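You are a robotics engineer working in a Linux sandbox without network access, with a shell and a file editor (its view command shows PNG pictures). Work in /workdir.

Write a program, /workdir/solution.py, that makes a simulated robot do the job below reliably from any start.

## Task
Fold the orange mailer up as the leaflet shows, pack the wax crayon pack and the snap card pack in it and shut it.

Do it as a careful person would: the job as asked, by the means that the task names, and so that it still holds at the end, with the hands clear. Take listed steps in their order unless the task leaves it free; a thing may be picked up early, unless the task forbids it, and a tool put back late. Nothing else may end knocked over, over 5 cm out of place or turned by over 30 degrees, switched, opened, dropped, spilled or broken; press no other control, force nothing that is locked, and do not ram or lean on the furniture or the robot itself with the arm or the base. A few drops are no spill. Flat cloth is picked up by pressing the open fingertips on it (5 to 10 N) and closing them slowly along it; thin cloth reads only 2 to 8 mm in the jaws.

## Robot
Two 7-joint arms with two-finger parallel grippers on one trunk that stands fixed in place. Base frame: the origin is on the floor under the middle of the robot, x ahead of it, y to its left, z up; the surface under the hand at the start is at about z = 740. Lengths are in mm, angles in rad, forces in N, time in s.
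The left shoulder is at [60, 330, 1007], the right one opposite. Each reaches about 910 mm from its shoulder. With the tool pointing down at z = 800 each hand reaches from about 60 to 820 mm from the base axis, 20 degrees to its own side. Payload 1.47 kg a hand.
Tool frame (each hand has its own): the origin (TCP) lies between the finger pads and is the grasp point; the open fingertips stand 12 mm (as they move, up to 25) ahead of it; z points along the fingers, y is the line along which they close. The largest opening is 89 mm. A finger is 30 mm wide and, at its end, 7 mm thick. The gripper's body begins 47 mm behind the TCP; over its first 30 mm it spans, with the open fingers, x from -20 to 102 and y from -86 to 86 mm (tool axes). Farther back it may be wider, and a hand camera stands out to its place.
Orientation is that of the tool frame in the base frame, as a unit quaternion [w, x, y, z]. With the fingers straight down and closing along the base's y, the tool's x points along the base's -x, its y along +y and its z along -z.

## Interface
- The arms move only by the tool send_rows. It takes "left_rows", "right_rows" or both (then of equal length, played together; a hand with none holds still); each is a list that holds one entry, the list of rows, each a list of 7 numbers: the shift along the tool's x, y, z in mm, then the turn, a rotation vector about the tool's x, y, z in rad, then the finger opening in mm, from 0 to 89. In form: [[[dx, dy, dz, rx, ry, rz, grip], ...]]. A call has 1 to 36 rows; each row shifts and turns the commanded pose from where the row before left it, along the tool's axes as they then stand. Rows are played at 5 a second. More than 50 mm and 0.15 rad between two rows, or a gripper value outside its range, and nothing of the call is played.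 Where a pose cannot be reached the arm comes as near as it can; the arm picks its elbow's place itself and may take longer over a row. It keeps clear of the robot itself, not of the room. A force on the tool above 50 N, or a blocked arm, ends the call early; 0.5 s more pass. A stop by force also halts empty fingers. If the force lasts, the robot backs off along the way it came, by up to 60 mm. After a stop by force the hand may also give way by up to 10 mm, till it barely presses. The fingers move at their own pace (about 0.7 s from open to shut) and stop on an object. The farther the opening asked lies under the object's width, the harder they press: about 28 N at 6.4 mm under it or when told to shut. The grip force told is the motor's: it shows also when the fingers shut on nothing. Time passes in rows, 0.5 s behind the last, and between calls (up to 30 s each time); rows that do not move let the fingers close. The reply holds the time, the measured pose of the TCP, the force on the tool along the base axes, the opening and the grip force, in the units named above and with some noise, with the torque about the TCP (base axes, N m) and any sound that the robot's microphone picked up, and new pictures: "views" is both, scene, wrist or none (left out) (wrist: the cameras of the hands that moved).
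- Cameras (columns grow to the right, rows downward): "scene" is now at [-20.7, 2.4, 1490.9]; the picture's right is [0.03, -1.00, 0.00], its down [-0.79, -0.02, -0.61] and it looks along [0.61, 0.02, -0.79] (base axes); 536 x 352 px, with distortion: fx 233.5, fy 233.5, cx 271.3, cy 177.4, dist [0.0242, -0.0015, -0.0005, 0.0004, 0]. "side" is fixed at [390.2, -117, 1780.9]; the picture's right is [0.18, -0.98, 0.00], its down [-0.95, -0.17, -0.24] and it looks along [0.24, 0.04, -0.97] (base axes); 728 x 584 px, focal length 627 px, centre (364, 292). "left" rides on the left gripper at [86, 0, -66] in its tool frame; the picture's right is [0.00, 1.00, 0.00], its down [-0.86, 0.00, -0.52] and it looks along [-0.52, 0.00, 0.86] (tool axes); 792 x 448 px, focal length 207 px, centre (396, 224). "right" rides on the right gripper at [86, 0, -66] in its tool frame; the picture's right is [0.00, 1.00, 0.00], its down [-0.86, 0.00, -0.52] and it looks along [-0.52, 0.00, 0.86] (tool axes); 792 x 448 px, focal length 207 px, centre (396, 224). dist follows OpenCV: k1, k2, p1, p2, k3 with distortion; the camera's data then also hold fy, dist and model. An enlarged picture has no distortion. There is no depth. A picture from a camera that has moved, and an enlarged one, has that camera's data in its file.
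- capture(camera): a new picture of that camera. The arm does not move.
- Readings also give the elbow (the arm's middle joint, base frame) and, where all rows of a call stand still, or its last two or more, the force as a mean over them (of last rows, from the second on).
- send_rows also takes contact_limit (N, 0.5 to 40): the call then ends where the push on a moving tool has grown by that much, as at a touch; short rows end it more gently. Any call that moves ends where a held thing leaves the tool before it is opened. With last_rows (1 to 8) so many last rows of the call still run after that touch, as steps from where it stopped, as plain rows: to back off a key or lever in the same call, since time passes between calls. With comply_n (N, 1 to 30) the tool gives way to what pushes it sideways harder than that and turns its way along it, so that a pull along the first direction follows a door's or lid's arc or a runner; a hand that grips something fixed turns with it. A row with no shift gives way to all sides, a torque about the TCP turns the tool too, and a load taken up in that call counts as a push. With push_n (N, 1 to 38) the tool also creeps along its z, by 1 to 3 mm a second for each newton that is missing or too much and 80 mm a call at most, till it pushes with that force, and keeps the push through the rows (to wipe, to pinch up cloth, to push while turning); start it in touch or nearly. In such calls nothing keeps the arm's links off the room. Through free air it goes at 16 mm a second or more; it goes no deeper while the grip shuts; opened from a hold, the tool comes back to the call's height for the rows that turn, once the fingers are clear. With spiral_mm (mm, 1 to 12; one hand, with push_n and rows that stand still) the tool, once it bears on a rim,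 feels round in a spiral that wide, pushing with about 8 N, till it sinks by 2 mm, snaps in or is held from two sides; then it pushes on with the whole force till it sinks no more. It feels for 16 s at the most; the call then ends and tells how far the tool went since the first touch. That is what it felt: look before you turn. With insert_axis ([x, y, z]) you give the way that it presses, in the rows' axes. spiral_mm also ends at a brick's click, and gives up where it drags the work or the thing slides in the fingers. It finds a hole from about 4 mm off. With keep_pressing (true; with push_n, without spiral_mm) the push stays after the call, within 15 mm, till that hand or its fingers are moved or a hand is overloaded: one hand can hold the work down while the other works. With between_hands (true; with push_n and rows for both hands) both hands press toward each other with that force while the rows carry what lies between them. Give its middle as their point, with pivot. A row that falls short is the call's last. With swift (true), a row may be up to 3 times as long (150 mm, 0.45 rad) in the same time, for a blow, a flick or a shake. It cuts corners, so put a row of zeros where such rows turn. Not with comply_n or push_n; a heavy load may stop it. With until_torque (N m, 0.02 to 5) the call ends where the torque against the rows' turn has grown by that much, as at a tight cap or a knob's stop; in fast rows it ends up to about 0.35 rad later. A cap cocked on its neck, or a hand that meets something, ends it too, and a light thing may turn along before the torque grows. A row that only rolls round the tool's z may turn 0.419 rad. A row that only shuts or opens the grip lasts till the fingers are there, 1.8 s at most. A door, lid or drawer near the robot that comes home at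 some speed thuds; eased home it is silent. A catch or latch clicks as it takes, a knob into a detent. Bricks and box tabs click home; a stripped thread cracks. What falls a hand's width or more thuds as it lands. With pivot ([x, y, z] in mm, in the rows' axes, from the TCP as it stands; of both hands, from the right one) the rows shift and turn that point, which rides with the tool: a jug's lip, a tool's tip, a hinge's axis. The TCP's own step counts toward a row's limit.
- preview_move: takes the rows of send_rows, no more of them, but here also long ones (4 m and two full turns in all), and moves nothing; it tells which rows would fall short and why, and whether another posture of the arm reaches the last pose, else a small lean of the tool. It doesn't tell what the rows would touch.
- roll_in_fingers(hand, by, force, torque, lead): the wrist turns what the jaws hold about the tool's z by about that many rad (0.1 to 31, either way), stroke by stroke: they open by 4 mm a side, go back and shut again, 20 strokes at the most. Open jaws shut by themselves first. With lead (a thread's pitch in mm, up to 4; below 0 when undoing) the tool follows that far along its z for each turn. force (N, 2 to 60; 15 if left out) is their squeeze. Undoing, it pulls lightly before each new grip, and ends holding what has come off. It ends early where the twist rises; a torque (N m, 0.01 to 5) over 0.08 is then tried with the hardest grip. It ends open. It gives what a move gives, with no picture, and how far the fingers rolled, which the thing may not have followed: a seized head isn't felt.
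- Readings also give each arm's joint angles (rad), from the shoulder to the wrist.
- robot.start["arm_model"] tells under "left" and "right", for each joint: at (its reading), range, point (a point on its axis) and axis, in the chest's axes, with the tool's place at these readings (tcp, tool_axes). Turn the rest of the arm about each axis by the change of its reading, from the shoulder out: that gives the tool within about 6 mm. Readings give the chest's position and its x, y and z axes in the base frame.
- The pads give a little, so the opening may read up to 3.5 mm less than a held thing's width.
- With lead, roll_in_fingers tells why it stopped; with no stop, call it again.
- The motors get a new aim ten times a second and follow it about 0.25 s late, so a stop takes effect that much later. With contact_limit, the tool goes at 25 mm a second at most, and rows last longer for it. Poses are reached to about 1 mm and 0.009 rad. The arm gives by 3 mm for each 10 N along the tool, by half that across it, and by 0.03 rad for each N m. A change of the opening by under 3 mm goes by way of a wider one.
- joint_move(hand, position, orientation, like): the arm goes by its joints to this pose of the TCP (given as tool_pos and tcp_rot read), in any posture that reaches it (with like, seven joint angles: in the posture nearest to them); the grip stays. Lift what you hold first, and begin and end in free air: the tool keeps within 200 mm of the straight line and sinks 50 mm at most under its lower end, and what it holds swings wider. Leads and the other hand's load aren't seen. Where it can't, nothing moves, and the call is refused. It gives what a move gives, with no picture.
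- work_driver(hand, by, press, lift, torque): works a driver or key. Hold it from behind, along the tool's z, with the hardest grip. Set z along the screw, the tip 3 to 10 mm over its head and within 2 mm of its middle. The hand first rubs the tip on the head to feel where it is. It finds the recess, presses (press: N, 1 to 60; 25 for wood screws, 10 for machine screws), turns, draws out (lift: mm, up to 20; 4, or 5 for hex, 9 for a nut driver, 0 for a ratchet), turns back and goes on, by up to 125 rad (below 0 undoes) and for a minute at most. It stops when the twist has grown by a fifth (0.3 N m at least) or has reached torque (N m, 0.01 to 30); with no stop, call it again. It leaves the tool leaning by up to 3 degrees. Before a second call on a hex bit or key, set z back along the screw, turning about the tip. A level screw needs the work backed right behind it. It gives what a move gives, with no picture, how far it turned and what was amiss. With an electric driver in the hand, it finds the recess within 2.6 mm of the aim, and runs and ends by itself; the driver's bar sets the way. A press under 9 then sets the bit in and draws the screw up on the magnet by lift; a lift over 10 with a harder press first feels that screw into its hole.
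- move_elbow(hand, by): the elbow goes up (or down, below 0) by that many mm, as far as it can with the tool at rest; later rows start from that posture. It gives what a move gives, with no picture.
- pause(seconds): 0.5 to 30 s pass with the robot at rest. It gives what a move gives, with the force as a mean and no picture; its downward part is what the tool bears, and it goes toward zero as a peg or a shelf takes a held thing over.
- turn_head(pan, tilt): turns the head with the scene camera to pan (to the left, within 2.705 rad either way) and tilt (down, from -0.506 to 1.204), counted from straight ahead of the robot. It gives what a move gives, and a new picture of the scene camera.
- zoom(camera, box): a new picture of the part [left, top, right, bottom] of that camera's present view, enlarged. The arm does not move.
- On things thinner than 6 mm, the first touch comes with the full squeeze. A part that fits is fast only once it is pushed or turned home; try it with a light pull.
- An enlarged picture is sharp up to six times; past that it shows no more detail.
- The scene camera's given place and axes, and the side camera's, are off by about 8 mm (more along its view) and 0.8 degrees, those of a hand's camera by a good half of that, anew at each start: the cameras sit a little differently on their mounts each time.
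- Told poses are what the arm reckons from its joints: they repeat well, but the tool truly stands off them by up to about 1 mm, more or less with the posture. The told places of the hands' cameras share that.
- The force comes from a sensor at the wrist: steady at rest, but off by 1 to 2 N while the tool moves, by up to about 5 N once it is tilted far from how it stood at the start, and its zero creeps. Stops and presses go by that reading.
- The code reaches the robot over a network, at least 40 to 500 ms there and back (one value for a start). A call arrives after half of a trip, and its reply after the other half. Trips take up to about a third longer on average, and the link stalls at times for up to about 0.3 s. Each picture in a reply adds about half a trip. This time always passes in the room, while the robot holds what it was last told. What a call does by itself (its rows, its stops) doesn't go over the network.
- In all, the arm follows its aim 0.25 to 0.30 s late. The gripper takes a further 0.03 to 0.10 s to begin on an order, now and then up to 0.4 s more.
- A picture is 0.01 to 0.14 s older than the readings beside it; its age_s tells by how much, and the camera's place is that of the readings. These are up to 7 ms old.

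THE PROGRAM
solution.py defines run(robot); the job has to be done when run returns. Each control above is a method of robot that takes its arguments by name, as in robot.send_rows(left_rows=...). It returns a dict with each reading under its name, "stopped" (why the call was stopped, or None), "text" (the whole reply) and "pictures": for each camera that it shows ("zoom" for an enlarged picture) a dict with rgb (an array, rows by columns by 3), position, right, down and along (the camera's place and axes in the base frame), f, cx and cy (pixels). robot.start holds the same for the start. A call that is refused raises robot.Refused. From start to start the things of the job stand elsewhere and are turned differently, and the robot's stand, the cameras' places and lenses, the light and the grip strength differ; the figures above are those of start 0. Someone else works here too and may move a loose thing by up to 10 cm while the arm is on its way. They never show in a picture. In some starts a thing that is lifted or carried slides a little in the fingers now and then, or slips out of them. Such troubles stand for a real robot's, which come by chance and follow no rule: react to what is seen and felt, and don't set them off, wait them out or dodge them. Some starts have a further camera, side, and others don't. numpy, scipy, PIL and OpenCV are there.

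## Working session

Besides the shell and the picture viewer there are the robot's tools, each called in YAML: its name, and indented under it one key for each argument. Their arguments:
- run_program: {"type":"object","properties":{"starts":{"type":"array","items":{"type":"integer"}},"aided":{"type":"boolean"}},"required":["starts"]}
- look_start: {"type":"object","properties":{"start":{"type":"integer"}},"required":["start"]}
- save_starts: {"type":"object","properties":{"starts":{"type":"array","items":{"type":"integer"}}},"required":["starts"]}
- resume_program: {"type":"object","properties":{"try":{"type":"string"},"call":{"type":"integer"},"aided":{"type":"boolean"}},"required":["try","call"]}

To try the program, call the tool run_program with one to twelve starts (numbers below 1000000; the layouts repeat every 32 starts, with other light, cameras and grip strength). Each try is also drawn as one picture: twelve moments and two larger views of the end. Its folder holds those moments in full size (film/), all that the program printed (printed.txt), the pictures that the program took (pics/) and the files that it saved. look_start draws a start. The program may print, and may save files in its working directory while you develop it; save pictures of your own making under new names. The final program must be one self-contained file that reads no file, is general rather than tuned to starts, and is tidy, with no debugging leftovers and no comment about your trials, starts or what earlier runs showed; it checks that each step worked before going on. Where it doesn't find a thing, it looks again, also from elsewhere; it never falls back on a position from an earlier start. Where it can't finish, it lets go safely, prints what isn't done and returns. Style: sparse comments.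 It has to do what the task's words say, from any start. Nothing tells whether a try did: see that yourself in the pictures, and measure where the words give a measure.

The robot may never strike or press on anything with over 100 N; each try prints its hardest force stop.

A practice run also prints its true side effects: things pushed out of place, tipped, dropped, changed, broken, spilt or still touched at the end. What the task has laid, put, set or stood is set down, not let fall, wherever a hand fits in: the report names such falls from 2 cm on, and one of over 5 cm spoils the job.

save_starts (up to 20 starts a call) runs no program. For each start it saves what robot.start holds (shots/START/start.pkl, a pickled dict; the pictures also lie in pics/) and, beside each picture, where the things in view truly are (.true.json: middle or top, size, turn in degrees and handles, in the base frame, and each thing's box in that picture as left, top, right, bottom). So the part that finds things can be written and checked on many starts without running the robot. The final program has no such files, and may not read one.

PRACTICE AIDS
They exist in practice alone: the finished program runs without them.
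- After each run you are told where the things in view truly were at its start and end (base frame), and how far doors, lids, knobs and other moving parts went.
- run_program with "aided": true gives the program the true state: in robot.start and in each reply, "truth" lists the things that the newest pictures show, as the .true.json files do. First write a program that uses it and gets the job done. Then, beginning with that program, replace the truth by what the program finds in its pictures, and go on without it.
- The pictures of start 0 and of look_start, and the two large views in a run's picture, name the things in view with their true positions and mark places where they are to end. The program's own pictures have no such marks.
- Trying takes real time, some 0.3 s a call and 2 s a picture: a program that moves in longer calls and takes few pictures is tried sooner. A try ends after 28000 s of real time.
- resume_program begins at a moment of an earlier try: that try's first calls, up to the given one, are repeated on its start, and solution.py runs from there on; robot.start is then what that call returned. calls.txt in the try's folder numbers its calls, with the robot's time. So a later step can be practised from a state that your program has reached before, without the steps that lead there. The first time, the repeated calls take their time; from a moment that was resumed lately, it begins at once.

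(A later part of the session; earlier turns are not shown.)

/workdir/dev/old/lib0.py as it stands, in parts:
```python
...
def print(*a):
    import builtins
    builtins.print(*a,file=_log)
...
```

```bash
cd /workdir && sed -n 62,150p runs/075_start1046/calls.txt | tr '\n' ';'; echo; echo; sed -n 795,1010p solution.py
```

```text
62 131.0 s send_rows;63 132.6 s joint_move;64 134.4 s joint_move;65 134.8 s capture;66 135.3 s capture;67 137.4 s send_rows;68 139.8 s joint_move;69 141.1 s send_rows;70 141.4 s capture;71 143.0 s send_rows;72 144.4 s send_rows;73 145.8 s send_rows;74 147.1 s send_rows;75 148.5 s send_rows;76 149.7 s joint_move;77 152.0 s joint_move;78 152.3 s capture;79 152.8 s capture;80 154.9 s send_rows;81 156.9 s joint_move;82 160.9 s joint_move;83 162.2 s send_rows;84 162.6 s capture;85 166.2 s send_rows;86 167.9 s send_rows;87 169.0 s send_rows;88 170.7 s send_rows;89 172.4 s send_rows;90 175.1 s joint_move;91 179.1 s joint_move;92 179.4 s capture;93 179.9 s capture;94 182.4 s send_rows;95 184.5 s joint_move;96 188.5 s joint_move;97 189.8 s send_rows;98 190.1 s capture;99 193.8 s send_rows;100 194.9 s send_rows;101 196.0 s send_rows;102 204.1 s send_rows;103 206.2 s send_rows;104 210.9 s send_rows;105 212.8 s send_rows;106 215.1 s pause;107 216.4 s send_rows;108 218.8 s pause;109 219.8 s send_rows;110 222.2 s pause;111 223.2 s send_rows;112 225.6 s pause;113 226.7 s send_rows;114 229.0 s pause;115 232.0 s send_rows;116 234.8 s send_rows;117 236.7 s send_rows;118 239.4 s joint_move;119 243.4 s joint_move;120 243.7 s capture;121 244.2 s capture;122 246.3 s send_rows;123 248.5 s joint_move;124 249.8 s send_rows;125 250.1 s capture;126 251.6 s send_rows;127 253.1 s send_rows;128 256.8 s send_rows;129 258.3 s send_rows;130 259.9 s send_rows;131 261.1 s joint_move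;132 265.4 s joint_move;133 265.8 s capture;134 266.3 s capture;135 268.3 s send_rows;136 272.2 s joint_move;137 274.3 s send_rows;138 274.6 s capture;139 278.4 s send_rows;140 279.5 s send_rows;141 280.6 s send_rows;142 282.4 s joint_move;143 286.5 s send_rows;144 288.6 s send_rows;145 292.4 s pause;146 294.3 s send_rows;147 298.6 s send_rows;148 300.7 s send_rows;149 304.5 s pause;150 306.6 s send_rows;



# Front and back walls

def wall_tool(F, s, e):
    """Tool axes that point at the front (s = -1) or back (1) wall from outside, e degrees downward."""
    return F.tool([0, -s * cos(e), -sin(e)], [1, 0, 0])


def on_wall(F, s, u, a, r, out):
    """The point r up a wall that is folded by a degrees, and out from its middle plane."""
    return F.point(u, s * (57 + r * cos(a) + out * sin(a)), 1.3 + r * sin(a) - out * cos(a))


def under_edge(F, s, u, a, length, depth=20):
    R, below = wall_tool(F, s, 45), F.way(0, s * sin(45), -cos(45))
    return at_tip(on_wall(F, s, u, a, length, 1.3) + depth * R[:, 2] + (7 + 0.3 * depth) * below, R)


def on_face(F, s, u, a, e, r=40):
    return at_tip(on_wall(F, s, u, a, r, 1.3 + 6 * abs(cos(a - e))), wall_tool(F, s, e))


def get_under(pose, out):
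    return [(pose[0] + out + height * UP, *pose[1:]) for height in (90, 45, 30, 20, 10, 0)] + [pose]


def hold_down(A, S, hand, pose, newtons):
    A.go(hand, raised(pose, 70))
    S.glance(hand)
    A.press(hand, pose, newtons)
    if A.force(hand)[2] < 10 or abs(A.tip(hand)[2] - TABLE - 5) > 8:
        raise Snag("the finger doesn't bear on the mailer's floor")


def crease_wall(A, F, hand, s, u, e, depth):
    """Presses a wall far over and keeps it there, so that it springs back to about upright."""
    aim = depth + 4
    for _ in range(5):
        A.go(hand, on_face(F, s, u, aim, e), step=4)
        A.wait(1.5)
        _, v, z = F.local(A.tip(hand))
        reached = np.degrees(np.arctan2(z - 1.3, s * v - 57)) + 1.9 + 8.6 * abs(cos(150 - e))
        aim = min(aim + np.clip(depth - reached, -6, 8), 186)
    A.go(hand, *[on_face(F, s, u, a, np.interp(a, (90, 135), (min(e, 45), e))) for a in steps(160, 72, 11)],
         at_tip(F.point(u, s * 125, 40), wall_tool(F, s, min(e, 45))))


def wall_hands(S):
    """The mailer's frame with u away from the robot, and the hands at its front and back."""
    F = S.frame().facing([1, 0, 0])
    back = 'left' if F.way(0, 1, 0)[1] > 0 else 'right'
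    return F, other(back), back


def fold_front(A, S):
    F, front, back = wall_hands(S)
    R, slant = wall_tool(F, 1, 45), wall_tool(F, -1, 45)
    lane = lane_at(F, (0, -119, 0), (1, 0, 0), S.edge - BRINK)
    if S.angle('front') < 22:
        lift = [*get_under(under_edge(F, -1, lane, -3, 62), F.way(0, -32, 0)),
                *[under_edge(F, -1, lane, a, 62) for a in (*steps(-3, 62, 8), 48, 35)],
                at_tip(F.point(lane, -132, 13), slant)]
    else:
        lift = [at_tip(F.point(-32, -150, z), slant) for z in (80, 13)]
    A.grip(0, *HANDS)
    A.swing(back, at_tip(F.point(-40, 100, 110), R))
    A.swing(front, raised(lift[0], 40))
    hold_down(A, S, back, at_tip(F.point(-40, 22, 6.7), R), 22)
    S.expect({'front': 89, ('front ear', 1): -25, ('front ear', -1): -25})
    A.go(front, *lift, at_tip(F.point(-32, -132, 13), slant))
    A.go(front, *[under_edge(F, -1, -32, a, 62, 13) for a in steps(17, 60, 6)],
         *[on_face(F, -1, -32, a, np.interp(a, (90, 135), (45, 55))) for a in steps(60, 135, 9)])
    crease_wall(A, F, front, -1, -32, 55, 152.5)
    A.together({front: [A.shifted(front, F.way(0, -40, 120))],
                back: [A.shifted(back, 10 * UP), A.shifted(back, F.way(0, 110, 110))]})


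def fold_back(A, S):
    F, front, back = wall_hands(S)
    R, low = F.tool(-UP, [0, -1, 0]), wall_tool(F, 1, 30)
    lane = min(lane_at(F, (0, 215, 0), (1, 0, 0), S.edge - BRINK), -106)
    length = 166 + 0.35 * (lane + 97)
    if S.height('flap') < 36:
        lift = [*get_under(under_edge(F, 1, lane, -2, length), F.way(0, 32, 0)),
                *[under_edge(F, 1, lane, a, length, np.interp(a, (10, 30), (20, 13))) for a in steps(-2, 60, 7)],
                *[on_face(F, 1, lane, a, 45, length - 22) for a in (*steps(60, 99, 9), 99, 99, *steps(99, 45, 12))],
                *[at_tip(F.point(u, 215, z), low) for u, z in ((lane, 70), (lane, 27), (-20, 27))]]
    else:
        lift = [at_tip(F.point(-20, 320, z), low) for z in (90, 28)]
    A.together({back: [A.shifted(back, grip=0)], front: [A.shifted(front, grip=89)]})
    A.swing(back, raised(lift[0], 50))
    A.swing(front, at_tip(F.point(-20, -25, 130), R))
    hold_down(A, S, front, at_tip(F.point(-20, -25, CARD), R, 89), 24)
    S.expect({'back': 88, 'lid': -50, ('back ear', 1): -40, ('back ear', -1): -40})
    A.go(back, *lift, at_tip(F.point(-20, 165, 28), low))
    A.go(back, on_face(F, 1, -20, 70, 30), step=15)
    A.go(back, *[on_face(F, 1, -20, a, np.interp(a, (70, 135), (30, 36))) for a in steps(70, 135, 3.5)])
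    crease_wall(A, F, back, 1, -20, 36, 162.5)
    A.go(back, at_tip(F.point(-20, 215, 35), low), at_tip(F.point(-20, 270, 90), low))
    A.go(front, A.shifted(front, 10 * UP), A.shifted(front, 170 * UP))


# Ears and side walls

def side_tool(F, e):
    """Tool axes that point at the side wall at +u from outside, e degrees downward."""
    return F.tool([-cos(e), 0, -sin(e)], [0, 1, 0])


def side_frame(S, hand):
    return S.frame().facing([0, side_of(hand), 0])


def hold_floor(A, S, F, hand):
    spot = at_tip(F.point(-35, 0, 6.4), F.tool([sin(15), 0, -cos(15)], [-1, 0, 0]))
    A.swing(hand, raised(spot, 130))
    hold_down(A, S, hand, spot, 22)


def leave_side(A, F, hand):
    holder = other(hand)
    A.together({hand: [A.shifted(hand, F.way(10, 0, 30)), A.shifted(hand, F.way(60, 0, 110))],
                holder: [A.shifted(holder, F.way(by)) for by in ((0, 0, 12), (-20, 0, 130), (-150, 0, 150))]})


def on_ear(F, t, a):
    """The finger against the front (t = -1) or back (1) ear when that is folded by a degrees."""
    d = np.interp(a, (0, 90), (36, 48)) if a <= 90 else np.interp(a, (90, 150), (18, 36))
    u, v = 93.7 + d * cos(a) + 1.3 * sin(a), 57 - d * sin(a) + 1.3 * cos(a)
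    v += 15 + 16 * min(0, sin(a)) if a <= 90 else -15
    return at_tip(F.point(u, t * v, 22), side_tool(F, 35))


def fold_ears(A, S, hand):
    F = side_frame(S, hand)
    R = side_tool(F, 35)
    A.grip(0, *HANDS)
    hold_floor(A, S, F, other(hand))
    A.swing(hand, at_tip(F.point(200, -120, 120), R))
    for t, ear in ((-1, 'front ear'), (1, 'back ear')):
        if S.angle(ear, F.mirror) > 55:
            continue
        S.expect({(ear, F.mirror): 90, ear.split()[0]: 83})
        way_in = (185, 120), (150, 120), (115, 120), (115, 100), (118, 86)
        A.go(hand, *[at_tip(F.point(u, t * v, 22), R) for u, v in way_in],
             *[on_ear(F, t, a) for a in steps(-12, 90, 12)])
        A.go(hand, *[on_ear(F, t, a) for a in steps(90, 162, 12)])
        A.wait(3)
        A.go(hand, *[on_ear(F, t, a) for a in steps(162, 90, 24)], at_tip(F.point(170, t * 24, 24), R))
    leave_side(A, F, hand)


def under_side(F, v, a):
    R = side_tool(F, 45)
    rim = F.point(93 + 133 * cos(a) + 1.3 * sin(a), v, 1.3 + 133 * sin(a) - 1.3 * cos(a))
    return at_tip(rim + 20 * R[:, 2] - 13 * F.way(-sin(45), 0, cos(45)), R)


def by_finger(F, finger, u, z, e, grip, v=-15):
    """The pose that puts the gripping side of the inner (1) or outer (-1) fingertip at this point."""
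    return at_tip(F.point(u, v, z) - finger * grip / 2 * F.way(-sin(e), 0, cos(e)), side_tool(F, e), grip)


def nudge_back_wall(A, F, hand):
    """Sweeps the lid forward from behind, which brings the back wall upright."""
    def spots(*points):
        return [at_tip(F.point(p), side_tool(F, 35)) for p in points]
    A.go(hand, *spots((175, 120, 130), (175, 260, 100), (55, 260, 100), (55, 215, 100)))
    A.go(hand, *spots((55, 175, 105), (55, 112, 145), (55, 112, 145), (55, 175, 105), (55, 215, 100)), step=12)
    A.go(hand, *spots((55, 260, 100), (175, 260, 100), (230, 60, 110)))


def astride(F, *rows):
    return [by_finger(F, -1, *row) for row in rows]


def seat_tabs(A, F, hand):
    """Pinches the inner wall against the outer one and pushes it down. Tells whether its tabs clicked."""
    clicks = A.clicks
    A.go(hand, *astride(F, (96, 22, 90, 30), (95, 18, 90, 30), (94, 15, 90, 30)))
    A.go(hand, *astride(F, *[(93.5, 15, 90, grip) for grip in (26, 22, 18, 14, 10, 6, 0)], (90.5, 15, 90, 0)))
    for depth in (7, 3, 3, 3, 2, 2, 2):
        if A.clicks > clicks or A.opening(hand) > 12.5 or np.linalg.norm(A.force(hand)) > 39:
            break
        A.shift(hand, [*0.15 * A.force(hand)[:2], -depth], step=4)
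    A.go(hand, *astride(F, (91.5, min(15, F.local(A.tip(hand))[2]), 90, 0)))
    A.grip(30, hand)
    return A.clicks > clicks


def roll_side(A, S, hand):
    """Raises an outer side wall, rolls the inner one over the ears and presses its tabs into the floor."""
    F = side_frame(S, hand)
    lane = lane_at(F, (226, 0, 0), (0, 1, 0), S.edge - BRINK)
    A.grip(0, *HANDS)
    hold_floor(A, S, F, other(hand))
    A.swing(hand, at_tip(F.point(240, -20, 130), side_tool(F, 45)))
    if S.angle('outer', -F.mirror) < 45:
        nudge_back_wall(A, F, hand)
    S.expect({'front': 89, 'back': 88, **{(part, F.mirror): 90 for part in ('outer', 'top', 'inner')}})
    A.go(hand, *get_under(under_side(F, lane, -3), F.way(32, 0, 0)),
         *[under_side(F, lane, a) for a in steps(-3, 58, 7)],
         *[by_finger(F, 1, 93 + 115 * cos(a) + 6 * sin(a), 1.3 + 115 * sin(a) - 6 * cos(a), 45, 0,
                     np.interp(a, (58, 88), (lane, -15))) for a in steps(58, 88, 6)],
         *[by_finger(F, 1, u, z, 45, grip) for u, z, grip in ((108, 112, 0), (112, 108, 25), (108, 106, 48))])
    over = []
    for b in steps(0, 90, 10):
        along, out = np.interp(b, (0, 90), (43, 33)), np.interp(b, (0, 60), (6, 1.5))
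        over.append(by_finger(F, 1, 93 - along * sin(b) + out * cos(b), 64.3 + along * cos(b) + out * sin(b),
                              np.interp(b, (0, 90), (45, 62)), 48))
    A.go(hand, *over)
    A.go(hand, *astride(F, (99, 39, 66, 48), (98, 36, 72, 48), (96, 32, 78, 42), (96, 27, 84, 42), (96, 24, 90, 36)))
    for _ in range(3):
        if seat_tabs(A, F, hand):
            break
```

```bash
cd /workdir && sed -n 1,330p solution.py
```

```text
"""Folds the mailer, packs the snap cards and the crayons in it and shuts it.

Each step slides the mailer to where it is needed, acts, and is then checked with the two hand cameras by fitting
a hinged model of the blank to the pictures. Lengths are in mm, the mailer's angles in degrees.
"""
import re
from copy import copy

import numpy as np
import cv2
from scipy.ndimage import map_coordinates
from scipy.spatial.transform import Rotation

HANDS = ('left', 'right')
UP = np.array([0.0, 0.0, 1.0])
TABLE, CARD = 740.0, 2.5
TABLE_TINT = np.array([0.636, 0.666, 0.559])
ORANGE = (6, 31, 0.58, (1, -1, 0))  # least and most hue, least saturation, and the mix of R, G, B that shows it best
GIVE = 0.46  # mm that a hand yields for each newton
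BRINK = 36  # how far off the table's edge a fingertip must stay to go below it


class Failure(Exception):
    """The job can't be finished."""


class Snag(Exception):
    """A step went wrong and may be tried again."""


def unit(v):
    v = np.asarray(v, float)
    return v / np.linalg.norm(v)


def turn(vector):
    return Rotation.from_rotvec(vector).as_matrix()


def turn_vector(R):
    return Rotation.from_matrix(R).as_rotvec()


def axes(z, x):
    z = unit(z)
    x = unit(np.asarray(x, float) - z * (z @ x))
    return np.stack([x, np.cross(z, x), z], 1)


def cos(degrees):
    return np.cos(np.radians(degrees))


def sin(degrees):
    return np.sin(np.radians(degrees))


def wrap(degrees):
    return (degrees + 180) % 360 - 180


def steps(a, b, size):
    return np.linspace(a, b, max(1, int(np.ceil(abs(b - a) / size))) + 1)[1:]


def other(hand):
    return HANDS[hand == 'left']


def side_of(hand):
    return 1 if hand == 'left' else -1


def tip_reach(grip):
    """How far the fingertips stand ahead of the TCP at this opening."""
    return np.sqrt(55.0 ** 2 - (grip / 2 - 9) ** 2) - 29.9


def at_tip(tip, R, grip=0, x=0, y=0):
    """The pose that puts the point (x, y) of the fingertips' plane at tip."""
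    return np.asarray(tip, float) - R @ [x, y, tip_reach(grip)], R, grip


def raised(pose, height):
    return pose[0] + height * UP, pose[1], pose[2]


def landing(pose, depth):
    """Poses that slow down to a pose from above and go on by depth."""
    return [raised(pose, h) for h in (35, 16, 8, 5, 3, 1.5, 0, *steps(0, -depth, 2.5))]


class Frame:
    """Mailer axes: u along the front wall, v toward the lid, z up from the table."""

    def __init__(self, origin, yaw, mirror=1):
        self.origin, self.yaw, self.mirror = np.array(origin, float), yaw, mirror
        self.R = turn(UP * np.radians(yaw)) * [mirror, 1, 1]

    def point(self, *p):
        return self.origin + self.way(*p)

    def way(self, *d):
        return self.R @ np.ravel(d)

    def local(self, p):
        return (np.asarray(p) - self.origin) @ self.R

    def tool(self, z, x):
        return axes(self.way(z), self.way(x))

    def facing(self, direction):
        """The same frame, mirrored if need be so that u points this way."""
        return Frame(self.origin, self.yaw, self.mirror * np.sign(self.R[:, 0] @ direction))


def lane_at(F, point, along, x):
    """How far along a way in the mailer one has to go from a point to come to this x of the base."""
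    return (x - F.point(point)[0]) / F.way(along)[0]


class Chain:
    """Kinematics of one arm, used to choose postures away from the joint limits."""

    def __init__(self, start, hand):
        model = start['arm_model'][hand]
        chest, place = np.array(start['chest axes'], float).T, np.array(start['chest position'], float)
        self.hand, self.at = hand, np.array(model['at'])
        self.low, self.high = np.array(model['range']).T
        self.points = np.array(model['point']) @ chest.T + place
        self.axes = np.array([unit(a) for a in np.array(model['axis']) @ chest.T])
        self.tcp = chest @ model['tcp'] + place
        self.tool = Rotation.from_matrix(chest @ np.array(model['tool_axes']).T).as_matrix()
        self.cross = [np.cross(np.eye(3), a) for a in self.axes]

    def forward(self, q):
        R, shift, points, ways = np.eye(3), np.zeros(3), np.empty((7, 3)), np.empty((7, 3))
        for i, (K, angle) in enumerate(zip(self.cross, q - self.at)):
            points[i], ways[i] = R @ self.points[i] + shift, R @ self.axes[i]
            R = R @ (np.eye(3) + np.sin(angle) * K + (1 - np.cos(angle)) * K @ K)
            shift = points[i] - R @ self.points[i]
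        return R @ self.tcp + shift, R @ self.tool, points, ways

    def solve(self, p, R, q, rest):
        for i in range(40):
            at, now, points, ways = self.forward(q)
            error = np.r_[(p - at) / 300, turn_vector(R @ now.T)]
            if i > 8 and np.linalg.norm(error) < 1e-3:
                break
            J = np.vstack([np.cross(ways, at - points).T / 300, ways.T])
            change = J.T @ np.linalg.solve(J @ J.T + 2e-3 * np.eye(6), error)
            if i < 8:
                change += (np.eye(7) - np.linalg.pinv(J) @ J) @ (0.3 * (rest - q))
            q = np.clip(q + change * min(1, 0.5 / max(1e-9, abs(change).max())), self.low + 0.03, self.high - 0.03)
        return q, np.linalg.norm(error)

    def posture(self, p, R):
        """The best joint angles for a pose, and by how much they miss it."""
        reach = p - self.points[0]
        rest = np.array([-side_of(self.hand) * np.arctan2(reach[1], reach[0]), 0.3, 0, 1.6, 0, 1.2, 0])
        found = [self.solve(p, R, rest + [0, 0, 0, 0, q5, 0, q7], rest) for q7 in (0, -2, 2) for q5 in (0, -1.2, 1.2)]

        def cost(item):
            q, error = item
            return (100 * (error > 2e-3) + error + abs(q[2]) + 0.5 * abs(q[4]) + 0.3 * abs(q[6])
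                    + 3 * max(0, abs(q[6]) - 2.6) + 2 * (q[5] < 0))
        return min(found, key=cost)


class Arms:
    """Moves the hands through absolute poses (position, axes, opening)."""

    def __init__(self, robot):
        self.robot, self.last, self.clicks = robot, robot.start, 0
        self.chains = {h: Chain(robot.start, h) for h in HANDS}
        self.aim = {h: (*self.pose(h), float(np.clip(self.opening(h), 0, 89))) for h in HANDS}

    def pose(self, hand):
        w, x, y, z = self.last[hand + '_tcp_rot']
        return np.array(self.last[hand + '_tool_pos'], float), Rotation.from_quat([x, y, z, w]).as_matrix()

    def tip(self, hand):
        p, R = self.pose(hand)
        return p + R[:, 2] * tip_reach(self.opening(hand))

    def force(self, hand):
        return np.array(self.last[hand + '_contact_force'], float)

    def opening(self, hand):
        return self.last[hand + '_opening']

    def note(self, reply):
        self.last = reply
        self.clicks += reply['text'].partition('heard:')[2].count('click')
        return reply

    def settle(self, *hands):
        """After a stop, the robot goes on from the measured poses."""
        for hand in hands:
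            self.aim[hand] = (*self.pose(hand), self.aim[hand][2])

    def wait(self, seconds):
        self.note(self.robot.pause(seconds=seconds))

    def path(self, hand, poses, step=45, angle=0.14):
        p, R, _ = self.aim[hand]
        path = []
        for q, Q, opening in poses:
            twist = turn_vector(R.T @ Q)
            count = max(np.linalg.norm(q - p) / step, np.linalg.norm(twist) / angle)
            path += [(p + (q - p) * k, R @ turn(twist * k), opening) for k in steps(0, 1, 1 / max(count, 1))]
            p, R = q, Q
        return path

    def play(self, paths, carrying=False, **options):
        """Plays the hands' paths together. With a contact limit, tells whether they ended at a touch."""
        length = max(map(len, paths.values()))
        for first in range(0, length, 36):
            rows = {}
            for hand, path in paths.items():
                rows[hand + '_rows'] = [[]]
                for i in range(first, min(first + 36, length)):
                    (p, R, _), (q, Q, grip) = self.aim[hand], path[min(i, len(path) - 1)]
                    rows[hand + '_rows'][0].append([*map(float, (*R.T @ (q - p), *turn_vector(R.T @ Q), grip))])
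                    self.aim[hand] = q, Q, grip
            reply = self.note(self.robot.send_rows(**rows, **options))
            if reply['stopped'] or 'out of reach' in reply['text']:
                short = max(np.linalg.norm(self.pose(h)[0] - self.aim[h][0]) for h in paths)
                idle = {h: [self.aim[h]] for h in HANDS if h not in paths}
                self.settle(*(HANDS if reply['stopped'] else paths))
                slip = re.search(r'row (\d+).*held thing left', reply['stopped'] or '')
                if slip and not carrying:
                    row = first + int(slip[1]) - 1
                    rest = {h: path[min(row, len(path) - 1):] for h, path in paths.items()}
                    return self.together({**rest, **idle}, **options)
                if reply['stopped'] and 'contact_limit' in options and not slip:
                    return True
                if reply['stopped'] or short > 6:
                    raise Snag(reply['stopped'] or 'a pose is out of reach')
        return False

    def go(self, hand, *poses, step=45, angle=0.14, **options):
        return self.play({hand: self.path(hand, poses, step, angle)}, **options)

    def shifted(self, hand, by=(0, 0, 0), grip=None):
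        p, R, opening = self.aim[hand]
        return p + by, R, opening if grip is None else grip

    def shift(self, hand, by=(0, 0, 0), grip=None, **options):
        return self.go(hand, self.shifted(hand, by, grip), **options)

    def grip(self, opening, *hands):
        poses = {h: [self.shifted(h, grip=opening)] for h in hands if self.aim[h][2] != opening}
        if poses:
            self.together(poses)

    def swing(self, hand, pose):
        """Goes to a pose in free air by the joints; if that is refused, by way of a place beside it."""
        p, R, _ = pose
        outward = unit((p - self.chains[hand].points[0]) * (1, 1, 0))
        for detour in (0 * UP, 30 * UP + 70 * outward, 60 * UP - 50 * outward):
            try:
                self.move_joints(hand, p + detour, R)
            except self.robot.Refused:
                continue
            if detour.any():
                self.shift(hand, -detour)
            return
        raise Snag('the arm finds no way to its pose')

    def move_joints(self, hand, p, R):
        x, y, z, w = map(float, Rotation.from_matrix(R).as_quat())
        like = self.chains[hand].posture(p, R)[0]
        self.note(self.robot.joint_move(hand=hand, position=[*map(float, p)], orientation=[w, x, y, z],
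                                        like=[*map(float, like)]))
        self.aim[hand] = p, R, self.aim[hand][2]
        if self.last['stopped']:
            self.settle(*HANDS)
            raise Snag(self.last['stopped'])

    def together(self, poses, step=45, angle=0.14, **options):
        return self.play({h: self.path(h, p, step, angle) for h, p in poses.items()}, **options)

    def press(self, hand, pose, newtons):
        """Comes down on the card at this pose and bears on it."""
        self.go(hand, *landing(pose, GIVE * newtons))
        for _ in range(2):
            force = self.force(hand)
            self.shift(hand, np.clip([*0.25 * force[:2], GIVE * (force[2] - newtons)], -4, 4))


# Seeing

def rectangle(u0, u1, v0, v1):
    return [(u0, v0), (u1, v0), (u1, v1), (u0, v1)]


def blank_panels():
    """For each panel: its parent, a point of its hinge, the way from the hinge into it, and its outline."""
    flap = [(77.5, 229), (77.5, 266.5), (76, 274), (71.6, 280.6), (65, 285), (57.5, 286.5)]
    wing = [(3, 0), (4, 8), (8, 17), (15, 27), (24, 35), (35, 44), (50, 54), (85, 54), (104, 0)]
    ear = [(90.3, 59), (142, 59), (142, 101), (117, 115.5), (90.3, 117)]
    panels = {'floor': (None, None, None, rectangle(-93, 93, -57, 57)),
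              'front': ('floor', (0, -57), (0, -1), rectangle(-90.3, 90.3, -119, -57)),
              'back': ('floor', (0, 57), (0, 1), rectangle(-90.3, 90.3, 57, 119)),
              'lid': ('back', (0, 119), (0, 1), rectangle(-82.5, 82.5, 119, 229)),
              'flap': ('lid', (0, 229), (0, 1), flap + [(-u, v) for u, v in flap[::-1]])}
    for s in (1, -1):
        for name, parent, hinge, outline in (
                ('outer', 'floor', 93, rectangle(93, 156, -58, 58)),
                ('top', ('outer', s), 156, rectangle(156, 163, -54.5, 54.5)),
                ('inner', ('top', s), 163, [(163, -54), (223.5, -51), (226, -40), (226, 40), (223.5, 51), (163, 54)]),
                ('front ear', 'front', 90.3, [(u, -v) for u, v in ear]),
                ('back ear', 'back', 90.3, ear),
                ('wing', 'lid', 82, [(82 + d, 119 + v) for v, d in wing])):
            panels[name, s] = parent, (s * hinge, 0), (s, 0), [(s * u, v) for u, v in outline]
    return panels


def prism(outline, height):
    """Points along the edges of a flat convex part."""
    corners = np.array(outline, float)
    ring = [a + (b - a) * k for a, b in zip(corners, np.roll(corners, -1, 0))
            for k in steps(0, 1, 5 / np.linalg.norm(b - a))]
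    posts = [(*c, z) for c in corners for z in steps(0, height, 5)[:-1]]
    return np.array([(*p, z) for z in (0, height) for p in ring] + posts)


PANELS = blank_panels()
HINGES = list(PANELS)[1:]
```

```bash
cd /workdir && python3 -c "
from PIL import Image
d='runs/075_start1046/pics/'
ims=[Image.open(d+n+'.png').convert('RGB') for n in ('098_left','099_right','105_right','122_right')]
W,H=ims[0].size
o=Image.new('RGB',(2*W,2*H))
for i,m in enumerate(ims): o.paste(m,((i%2)*W,(i//2)*H))
o.save('tmp/look1046.png')
"
cat > solution.py <<'EOF'
def run(robot):
    s = robot.start
    print(s.get('text', '')[:1500])
    for k in ('right_tool_pos', 'right_tcp_rot', 'right_contact_force', 'right_ft_torque', 'right_opening', 'left_tool_pos'):
        print(k, s[k])
    robot.capture(camera='right')
    robot.capture(camera='left')
EOF
echo ok
```

```text
ok
```

resume_program:
  try: "075_start1046"
  call: 85

```text
start 1046: the program ran to its end; ended at 167 s after 2 calls; force stops 1, the hardest at 50 N; side effects: gift mailer is still touched; picture: runs/076_start1046/film.png
truly, at the start (base frame, mm): orange mailer middle [596.0, 59.0, 741.0], turned 51.0 degrees; wax crayon pack middle [625.0, 409.0, 749.0], turned 67.0 degrees; orange mailer inside top [593.0, 61.0, 743.0], turned 51.0 degrees; snap card pack middle [450.0, -220.0, 749.0], turned -165.0 degrees; orange mailer left inner wall middle [474.0, -92.0, 741.0], turned to 0.0 degrees (shut 90.0, open 0.0); orange mailer left wall top middle [495.0, -65.0, 741.0], turned to 0.0 degrees (shut 90.0, open 0.0); orange mailer left outer wall middle [517.0, -38.0, 741.0], turned to -0.0 degrees (shut 90.0, open 0.0); orange mailer left back ear middle [456.0, 24.0, 741.0], turned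 to 0.0 degrees (shut 90.0, open 0.0); orange mailer left front ear middle [591.0, -85.0, 741.0], turned to -0.0 degrees (shut 90.0, open 0.0); orange mailer tuck flap middle [397.0, 221.0, 741.0], turned to -0.0 degrees (shut 90.0, open 0.0); orange mailer lid middle [461.0, 169.0, 741.0], turned to -0.0 degrees (shut 90.0, open 0.0); orange mailer left lid wing middle [394.0, 87.0, 741.0], turned to 0.0 degrees (shut 90.0, open 0.0); orange mailer right lid wing middle [527.0, 251.0, 741.0], turned to 0.0 degrees (shut 90.0, open 0.0); orange mailer back wall middle [528.0, 114.0, 741.0], turned to -0.0 degrees (shut 90.0, open 0.0); orange mailer front wall middle [664.0, 3.0, 741.0], turned to 0.0 degrees (shut 90.0, open 0.0); orange mailer right back ear middle [602.0, 202.0, 741.0], turned to 0.0 degrees (shut 90.0, open 0.0)
truly, at the end (base frame, mm): orange mailer middle [448.0, 0.0, 741.0], turned 4.0 degrees; wax crayon pack middle [625.0, 409.0, 749.0], turned 67.0 degrees; orange mailer inside top [448.0, 4.0, 743.0], turned 4.0 degrees; snap card pack middle [606.0, -410.0, 749.0], turned -179.0 degrees; orange mailer front wall middle [452.0, -57.0, 773.0], turned to 90.1 degrees (shut 90.0, open 0.0); orange mailer left front ear middle [340.0, -75.0, 772.0], turned to -25.3 degrees (shut 90.0, open 0.0); orange mailer left outer wall middle [323.0, -9.0, 741.0], turned to -0.2 degrees (shut 90.0, open 0.0); orange mailer back wall middle [442.0, 88.0, 742.0], turned to 0.0 degrees (shut 90.0, open 0.0); orange mailer right front ear middle [565.0, -60.0, 772.0], turned to -25.3 degrees (shut 90.0, open 0.0); orange mailer left wall top middle [288.0, -11.0, 741.0], turned to 0.1 degrees (shut 90.0, open 0.0); orange mailer left back ear middle [327.0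, 78.0, 742.0], turned to 0.2 degrees (shut 90.0, open 0.0); orange mailer right outer wall middle [573.0, 8.0, 742.0], turned to 0.1 degrees (shut 90.0, open 0.0); orange mailer left lid wing middle [331.0, 167.0, 742.0], turned to 0.0 degrees (shut 90.0, open 0.0); orange mailer tuck flap middle [430.0, 256.0, 742.0], turned to 0.0 degrees (shut 90.0, open 0.0); orange mailer right back ear middle [557.0, 94.0, 742.0], turned to 0.1 degrees (shut 90.0, open 0.0); orange mailer left inner wall middle [254.0, -14.0, 741.0], turned to -0.0 degrees (shut 90.0, open 0.0)
truly, parts that move: orange mailer left inner wall turns from 90 (shut) to 0 (open) degrees: 0 at the start, 0 to 0 on the way, -0 at the end; orange mailer left wall top turns from 90 (shut) to 0 (open) degrees: 0 at the start, 0 to 0.1 on the way, 0.1 at the end; orange mailer left outer wall turns from 90 (shut) to 0 (open) degrees: -0 at the start, -0.9 to -0 on the way, -0.2 at the end; orange mailer left back ear turns from 90 (shut) to 0 (open) degrees: 0 at the start, 0 to 0.2 on the way, 0.2 at the end; orange mailer left front ear turns from 90 (shut) to 0 (open) degrees: -0 at the start, -47.9 to 1.4 on the way, -25.3 at the end; orange mailer tuck flap turns from 90 (shut) to 0 (open) degrees: -0 at the start, -0 to -0 on the way, 0 at the end; orange mailer lid turns from 90 (shut) to 0 (open) degrees: -0 at the start, -0 to 0.1 on the way, -0 at the end; orange mailer left lid wing turns from 90 (shut) to 0 (open) degrees: 0 at the start, 0 to 0 on the way, 0 at the end
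t: 166.2
left_tool_pos: [321.0, 254.5, 868.1]
left_tcp_rot: [0.381, 0.924, 0.029, 0.012]
left_contact_force: [0.4, 0.5, -0.7]
left_ft_torque: [-0.11, 0.04, -0.05]
left_opening: 0.0
left_grasp_force: 22.2
left_joint angles: [0.087, -0.452, -0.365, 2.887, 0.757, 0.99, -0.696]
left_elbow: [-22.1, 356.0, 1292.0]
right_tool_pos: [429.2, -26.6, 755.6]
right_tcp_rot: [0.001, 0.73, -0.683, -0.001]
right_contact_force: [-0.4, -0.5, 2.0]
right_ft_torque: [0.05, -0.02, -0.01]
right_opening: 88.8
right_grasp_force: 0.9
right_joint angles: [0.684, 0.393, 0.003, 2.213, -0.002, 0.538, 2.194]
right_elbow: [184.1, -228.1, 1257.0]
right joints allow a turn about the tool's z of: [1.571, -5.934]
chest position: [-0.1, 0.1, 1006.9]
chest axes: [[1.0, 0.0, 0.0], [0.0, 1.0, 0.0], [0.0, 0.0, 1.0]]
head pan, tilt: [0.236, 0.944]
stops so far: 1, the hardest at 50 N
stopped in row 12 (right hand): the force on the tool passed its limit at 50 N (the readings are from after the stop); the commanded pose is now the measured one
right_tool_pos [429.2, -26.6, 755.6]
right_tcp_rot [0.001, 0.73, -0.683, -0.001]
right_contact_force [-0.4, -0.5, 2.0]
right_ft_torque [0.05, -0.02, -0.01]
right_opening 88.8
left_tool_pos [321.0, 254.5, 868.1]
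```

```bash
cd /workdir && cp tmp/final_v1.py solution.py && cmp solution.py tmp/final_v1.py && echo restored; ls -t runs | head -2
```

```text
restored
076_start1046
075_start1046
```

View /workdir/tmp/look1046.png

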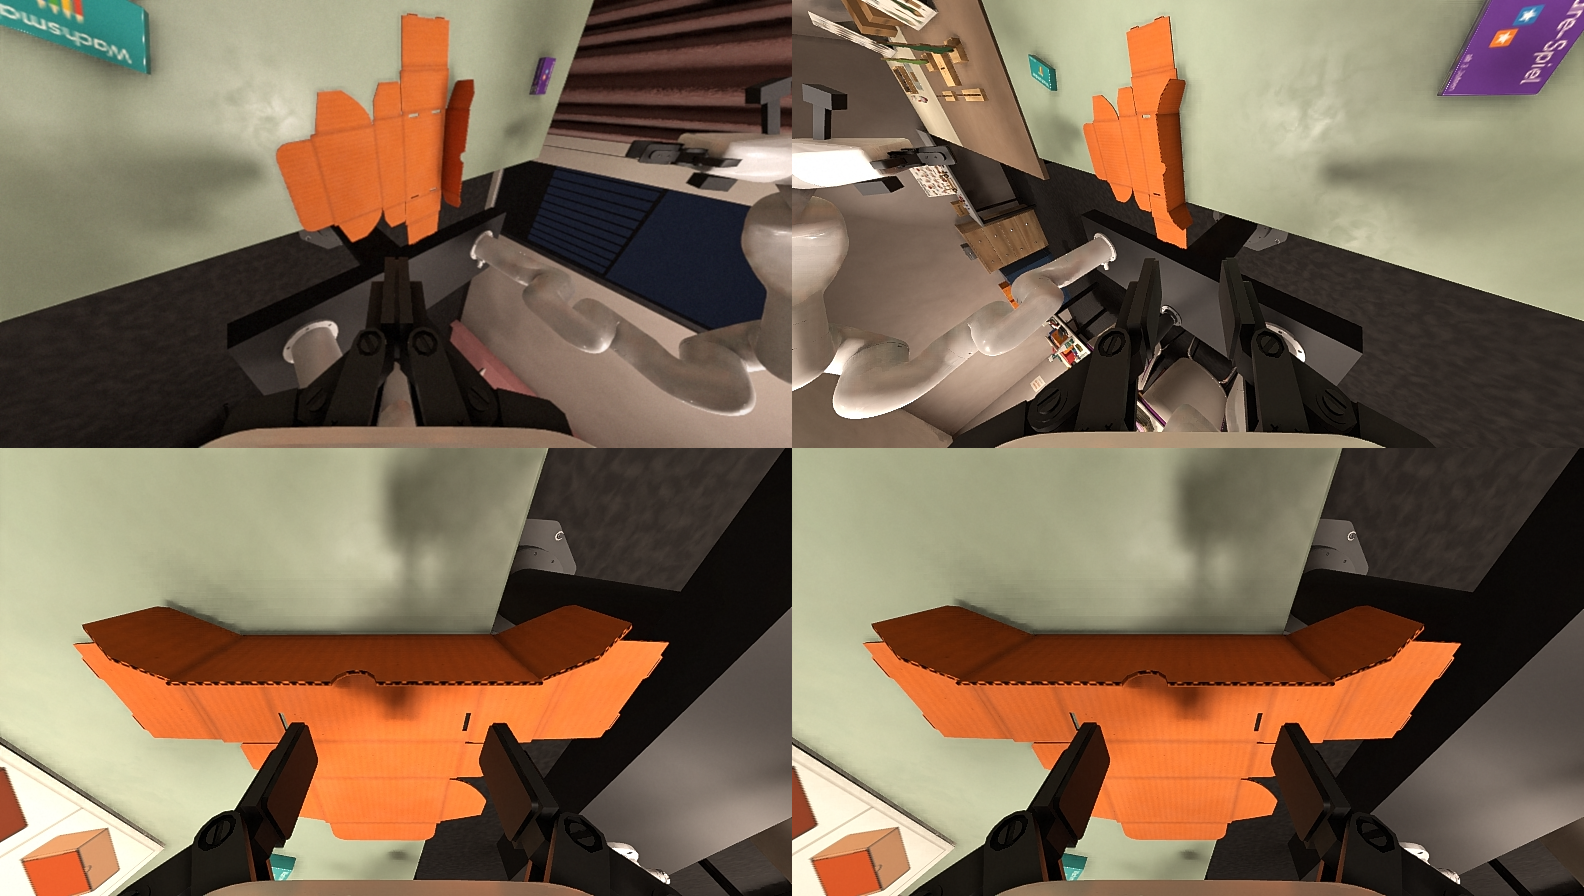

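```bash
cd /workdir && grep -l "passed its limit" runs/0[5-7]*/printed.txt | tr '\n' ' '; echo; grep -h "passed its limit" runs/0[6-7]*/printed.txt | cut -c1-150 | sort | uniq -c; echo; sed -n 1,60p dev/devtools.py; grep -n "\.press(\|landing(" solution.py
```

```text
runs/053_start18/printed.txt runs/053_start29/printed.txt runs/054_start29/printed.txt runs/075_start1046/printed.txt runs/076_start1046/printed.txt 
      1 fold up the back wall: stopped in row 12 (right hand): the force on the tool passed its limit at 50 N (the readings are from after the stop); the comm
      1 stopped in row 12 (right hand): the force on the tool passed its limit at 50 N (the readings are from after the stop); the commanded pose is now the m


# ---- dev tools
import time, re, builtins, pickle, base64, zlib
np.set_printoptions(precision=1, suppress=True, linewidth=200)
_log = open('log.txt', 'w', buffering=1)
TRUTH = {}
RESUME = None
def log(*a): builtins.print(re.sub(r'\[ +', '[', re.sub(' +', ' ', ' '.join(map(str, a)))), file=_log)
SHORT={'front wall':'FW','back wall':'BW','left front ear':'LFE','right front ear':'RFE','left back ear':'LBE','right back ear':'RBE','left outer wall':'LO','right outer wall':'RO','left wall top':'LT','right wall top':'RT','left inner wall':'LI','right inner wall':'RI','left lid wing':'LW','right lid wing':'RW','tuck flap':'TF'}
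MINE=['FW','BW','lid','TF','RO','RT','RI','RFE','RBE','RW','LO','LT','LI','LFE','LBE','LW']
def true_angles(): return {SHORT.get(n[14:],n[14:]):t['now'] for n,t in TRUTH.items() if 'now' in t}
def ang():
    s=''; m=TRUTH.get('orange mailer')
    if m: s+='%d,%d,%d y%d t%d | '%(*m['centre'],m['yaw'],m['tilt'])
    now=true_angles(); s+=' '.join('%s=%.0f'%(n,a) for n,a in sorted(now.items()) if abs(a-ang.told.get(n,0))>2.5)
    ang.told.update({n:a for n,a in now.items() if abs(a-ang.told.get(n,0))>2.5})
    return s
ang.told={}
def st(A,F,tag='',hands=HANDS):
    r=A.last; s='%s c%d'%(tag,A.robot.n)
    for h in hands:
        e=np.linalg.norm(A.pose(h)[0]-A.aim[h][0])
        s+=' %s%s F%s'%(h[0].upper(),np.round(F.local(A.tip(h))).astype(int),np.round(A.force(h)@F.R).astype(int))+(' e%.0f'%e if e>2 else '')+(' o%.1f'%A.opening(h) if A.opening(h)>0.5 else '')
    log(s,'|',ang())
def pack_error(pack,place):
    t=TRUTH.get(pack.name)
    return t and 'err %s z%d t%d'%(np.r_[place[:2]-t['centre'][:2],wrap(2*(place[2]-t['yaw']))/2],t['centre'][2],t['tilt'])
def report(S,values,sighting):
    m=TRUTH.get('orange mailer'); now=true_angles()
    err=m and np.r_[values[:2]-m['centre'][:2],wrap(values[2]-m['yaw'])]
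    log('  look',values[:3],'%.3f'%sighting.misfit(values,1),'err',err,' '.join('%s=%.0f(%.0f)'%(n,a,now.get(n,np.nan)) for n,a in zip(MINE,values[3:]) if (abs(a-now[n])>5 if n in now else abs(a)>5)))
class Spy:
    def __init__(self, robot):
        self.r=robot; self.start=robot.start; self.n=RESUME['n'] if RESUME else 0; self.Refused=robot.Refused
        TRUTH.update({t['name']:t for t in robot.start.get('truth',[])})
    def __getattr__(self, name):
        def call(**k):
            r=getattr(self.r,name)(**k); self.n+=1
            new={t['name']:t for t in r.get('truth',[])}
            for n in ('orange mailer','snap card pack','wax crayon pack'):
                if n in new and n in TRUTH and name!='send_rows' and np.linalg.norm(np.subtract(new[n]['centre'],TRUTH[n]['centre']))>15: log('JUMP',self.n,n,TRUTH[n]['centre'],new[n]['centre'])
            TRUTH.update(new)
            m=re.search(r'[^\n]*out of reach[^\n]*',r.get('text',''))
            if m: log('REACH',self.n,m.group(0)[:260],*[np.round(r[h+'_joint angles'],1) for h in HANDS])
            if r.get('stopped') and 'contact_limit' not in k: log('STOP',self.n,r['stopped'][:160])
            m=re.search(r'heard[^\n;]*',r.get('text',''))
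            if m: log('SOUND',self.n,m.group(0)[:160])
            if name=='capture': builtins.print(self.n,k['camera'],ang.told and repr({**true_angles(),'pose':TRUTH['orange mailer']['centre']+[TRUTH['orange mailer']['yaw']]}),file=open('captures.txt','a'))
            return r
        return call
def mark(job,tag):
    A,S=job.A,job.S
    log('MARK',tag,'call',A.robot.n,'t=%.0f'%A.last['t'],ang())
    pickle.dump(dict(n=A.robot.n,grips={h:float(A.aim[h][2]) for h in HANDS},mounts={h:m.tolist() for h,m in S.mounts.items()},values=S.values.tolist(),edge=float(S.edge),
        packs=[None if p.place is None else p.place.tolist() for p in (job.cards,job.crayons)]),open('state_%d.pkl'%A.robot.n,'wb'))
def resume(job,stages):
    if not RESUME: return stages
    A,S,r=job.A,job.S,RESUME
    A.last={**A.last,**A.robot.pause(seconds=0.5)}
    for h in HANDS: A.aim[h]=(*A.pose(h),r['grips'][h]); S.mounts[h][:]=r['mounts'][h]
88:def landing(pose, depth):
286:        self.go(hand, *landing(pose, GIVE * newtons))
759:    A.together({h: landing(pose(h, F, 0, 8), 1.8) for h in HANDS})
825:    A.press(hand, pose, newtons)
1012:    A.go(hand, *landing(by_finger(F, -1, 88, 65.5, 90, 0), 8.5)[2:])
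1105:    A.press(hand, pose, 7)
```

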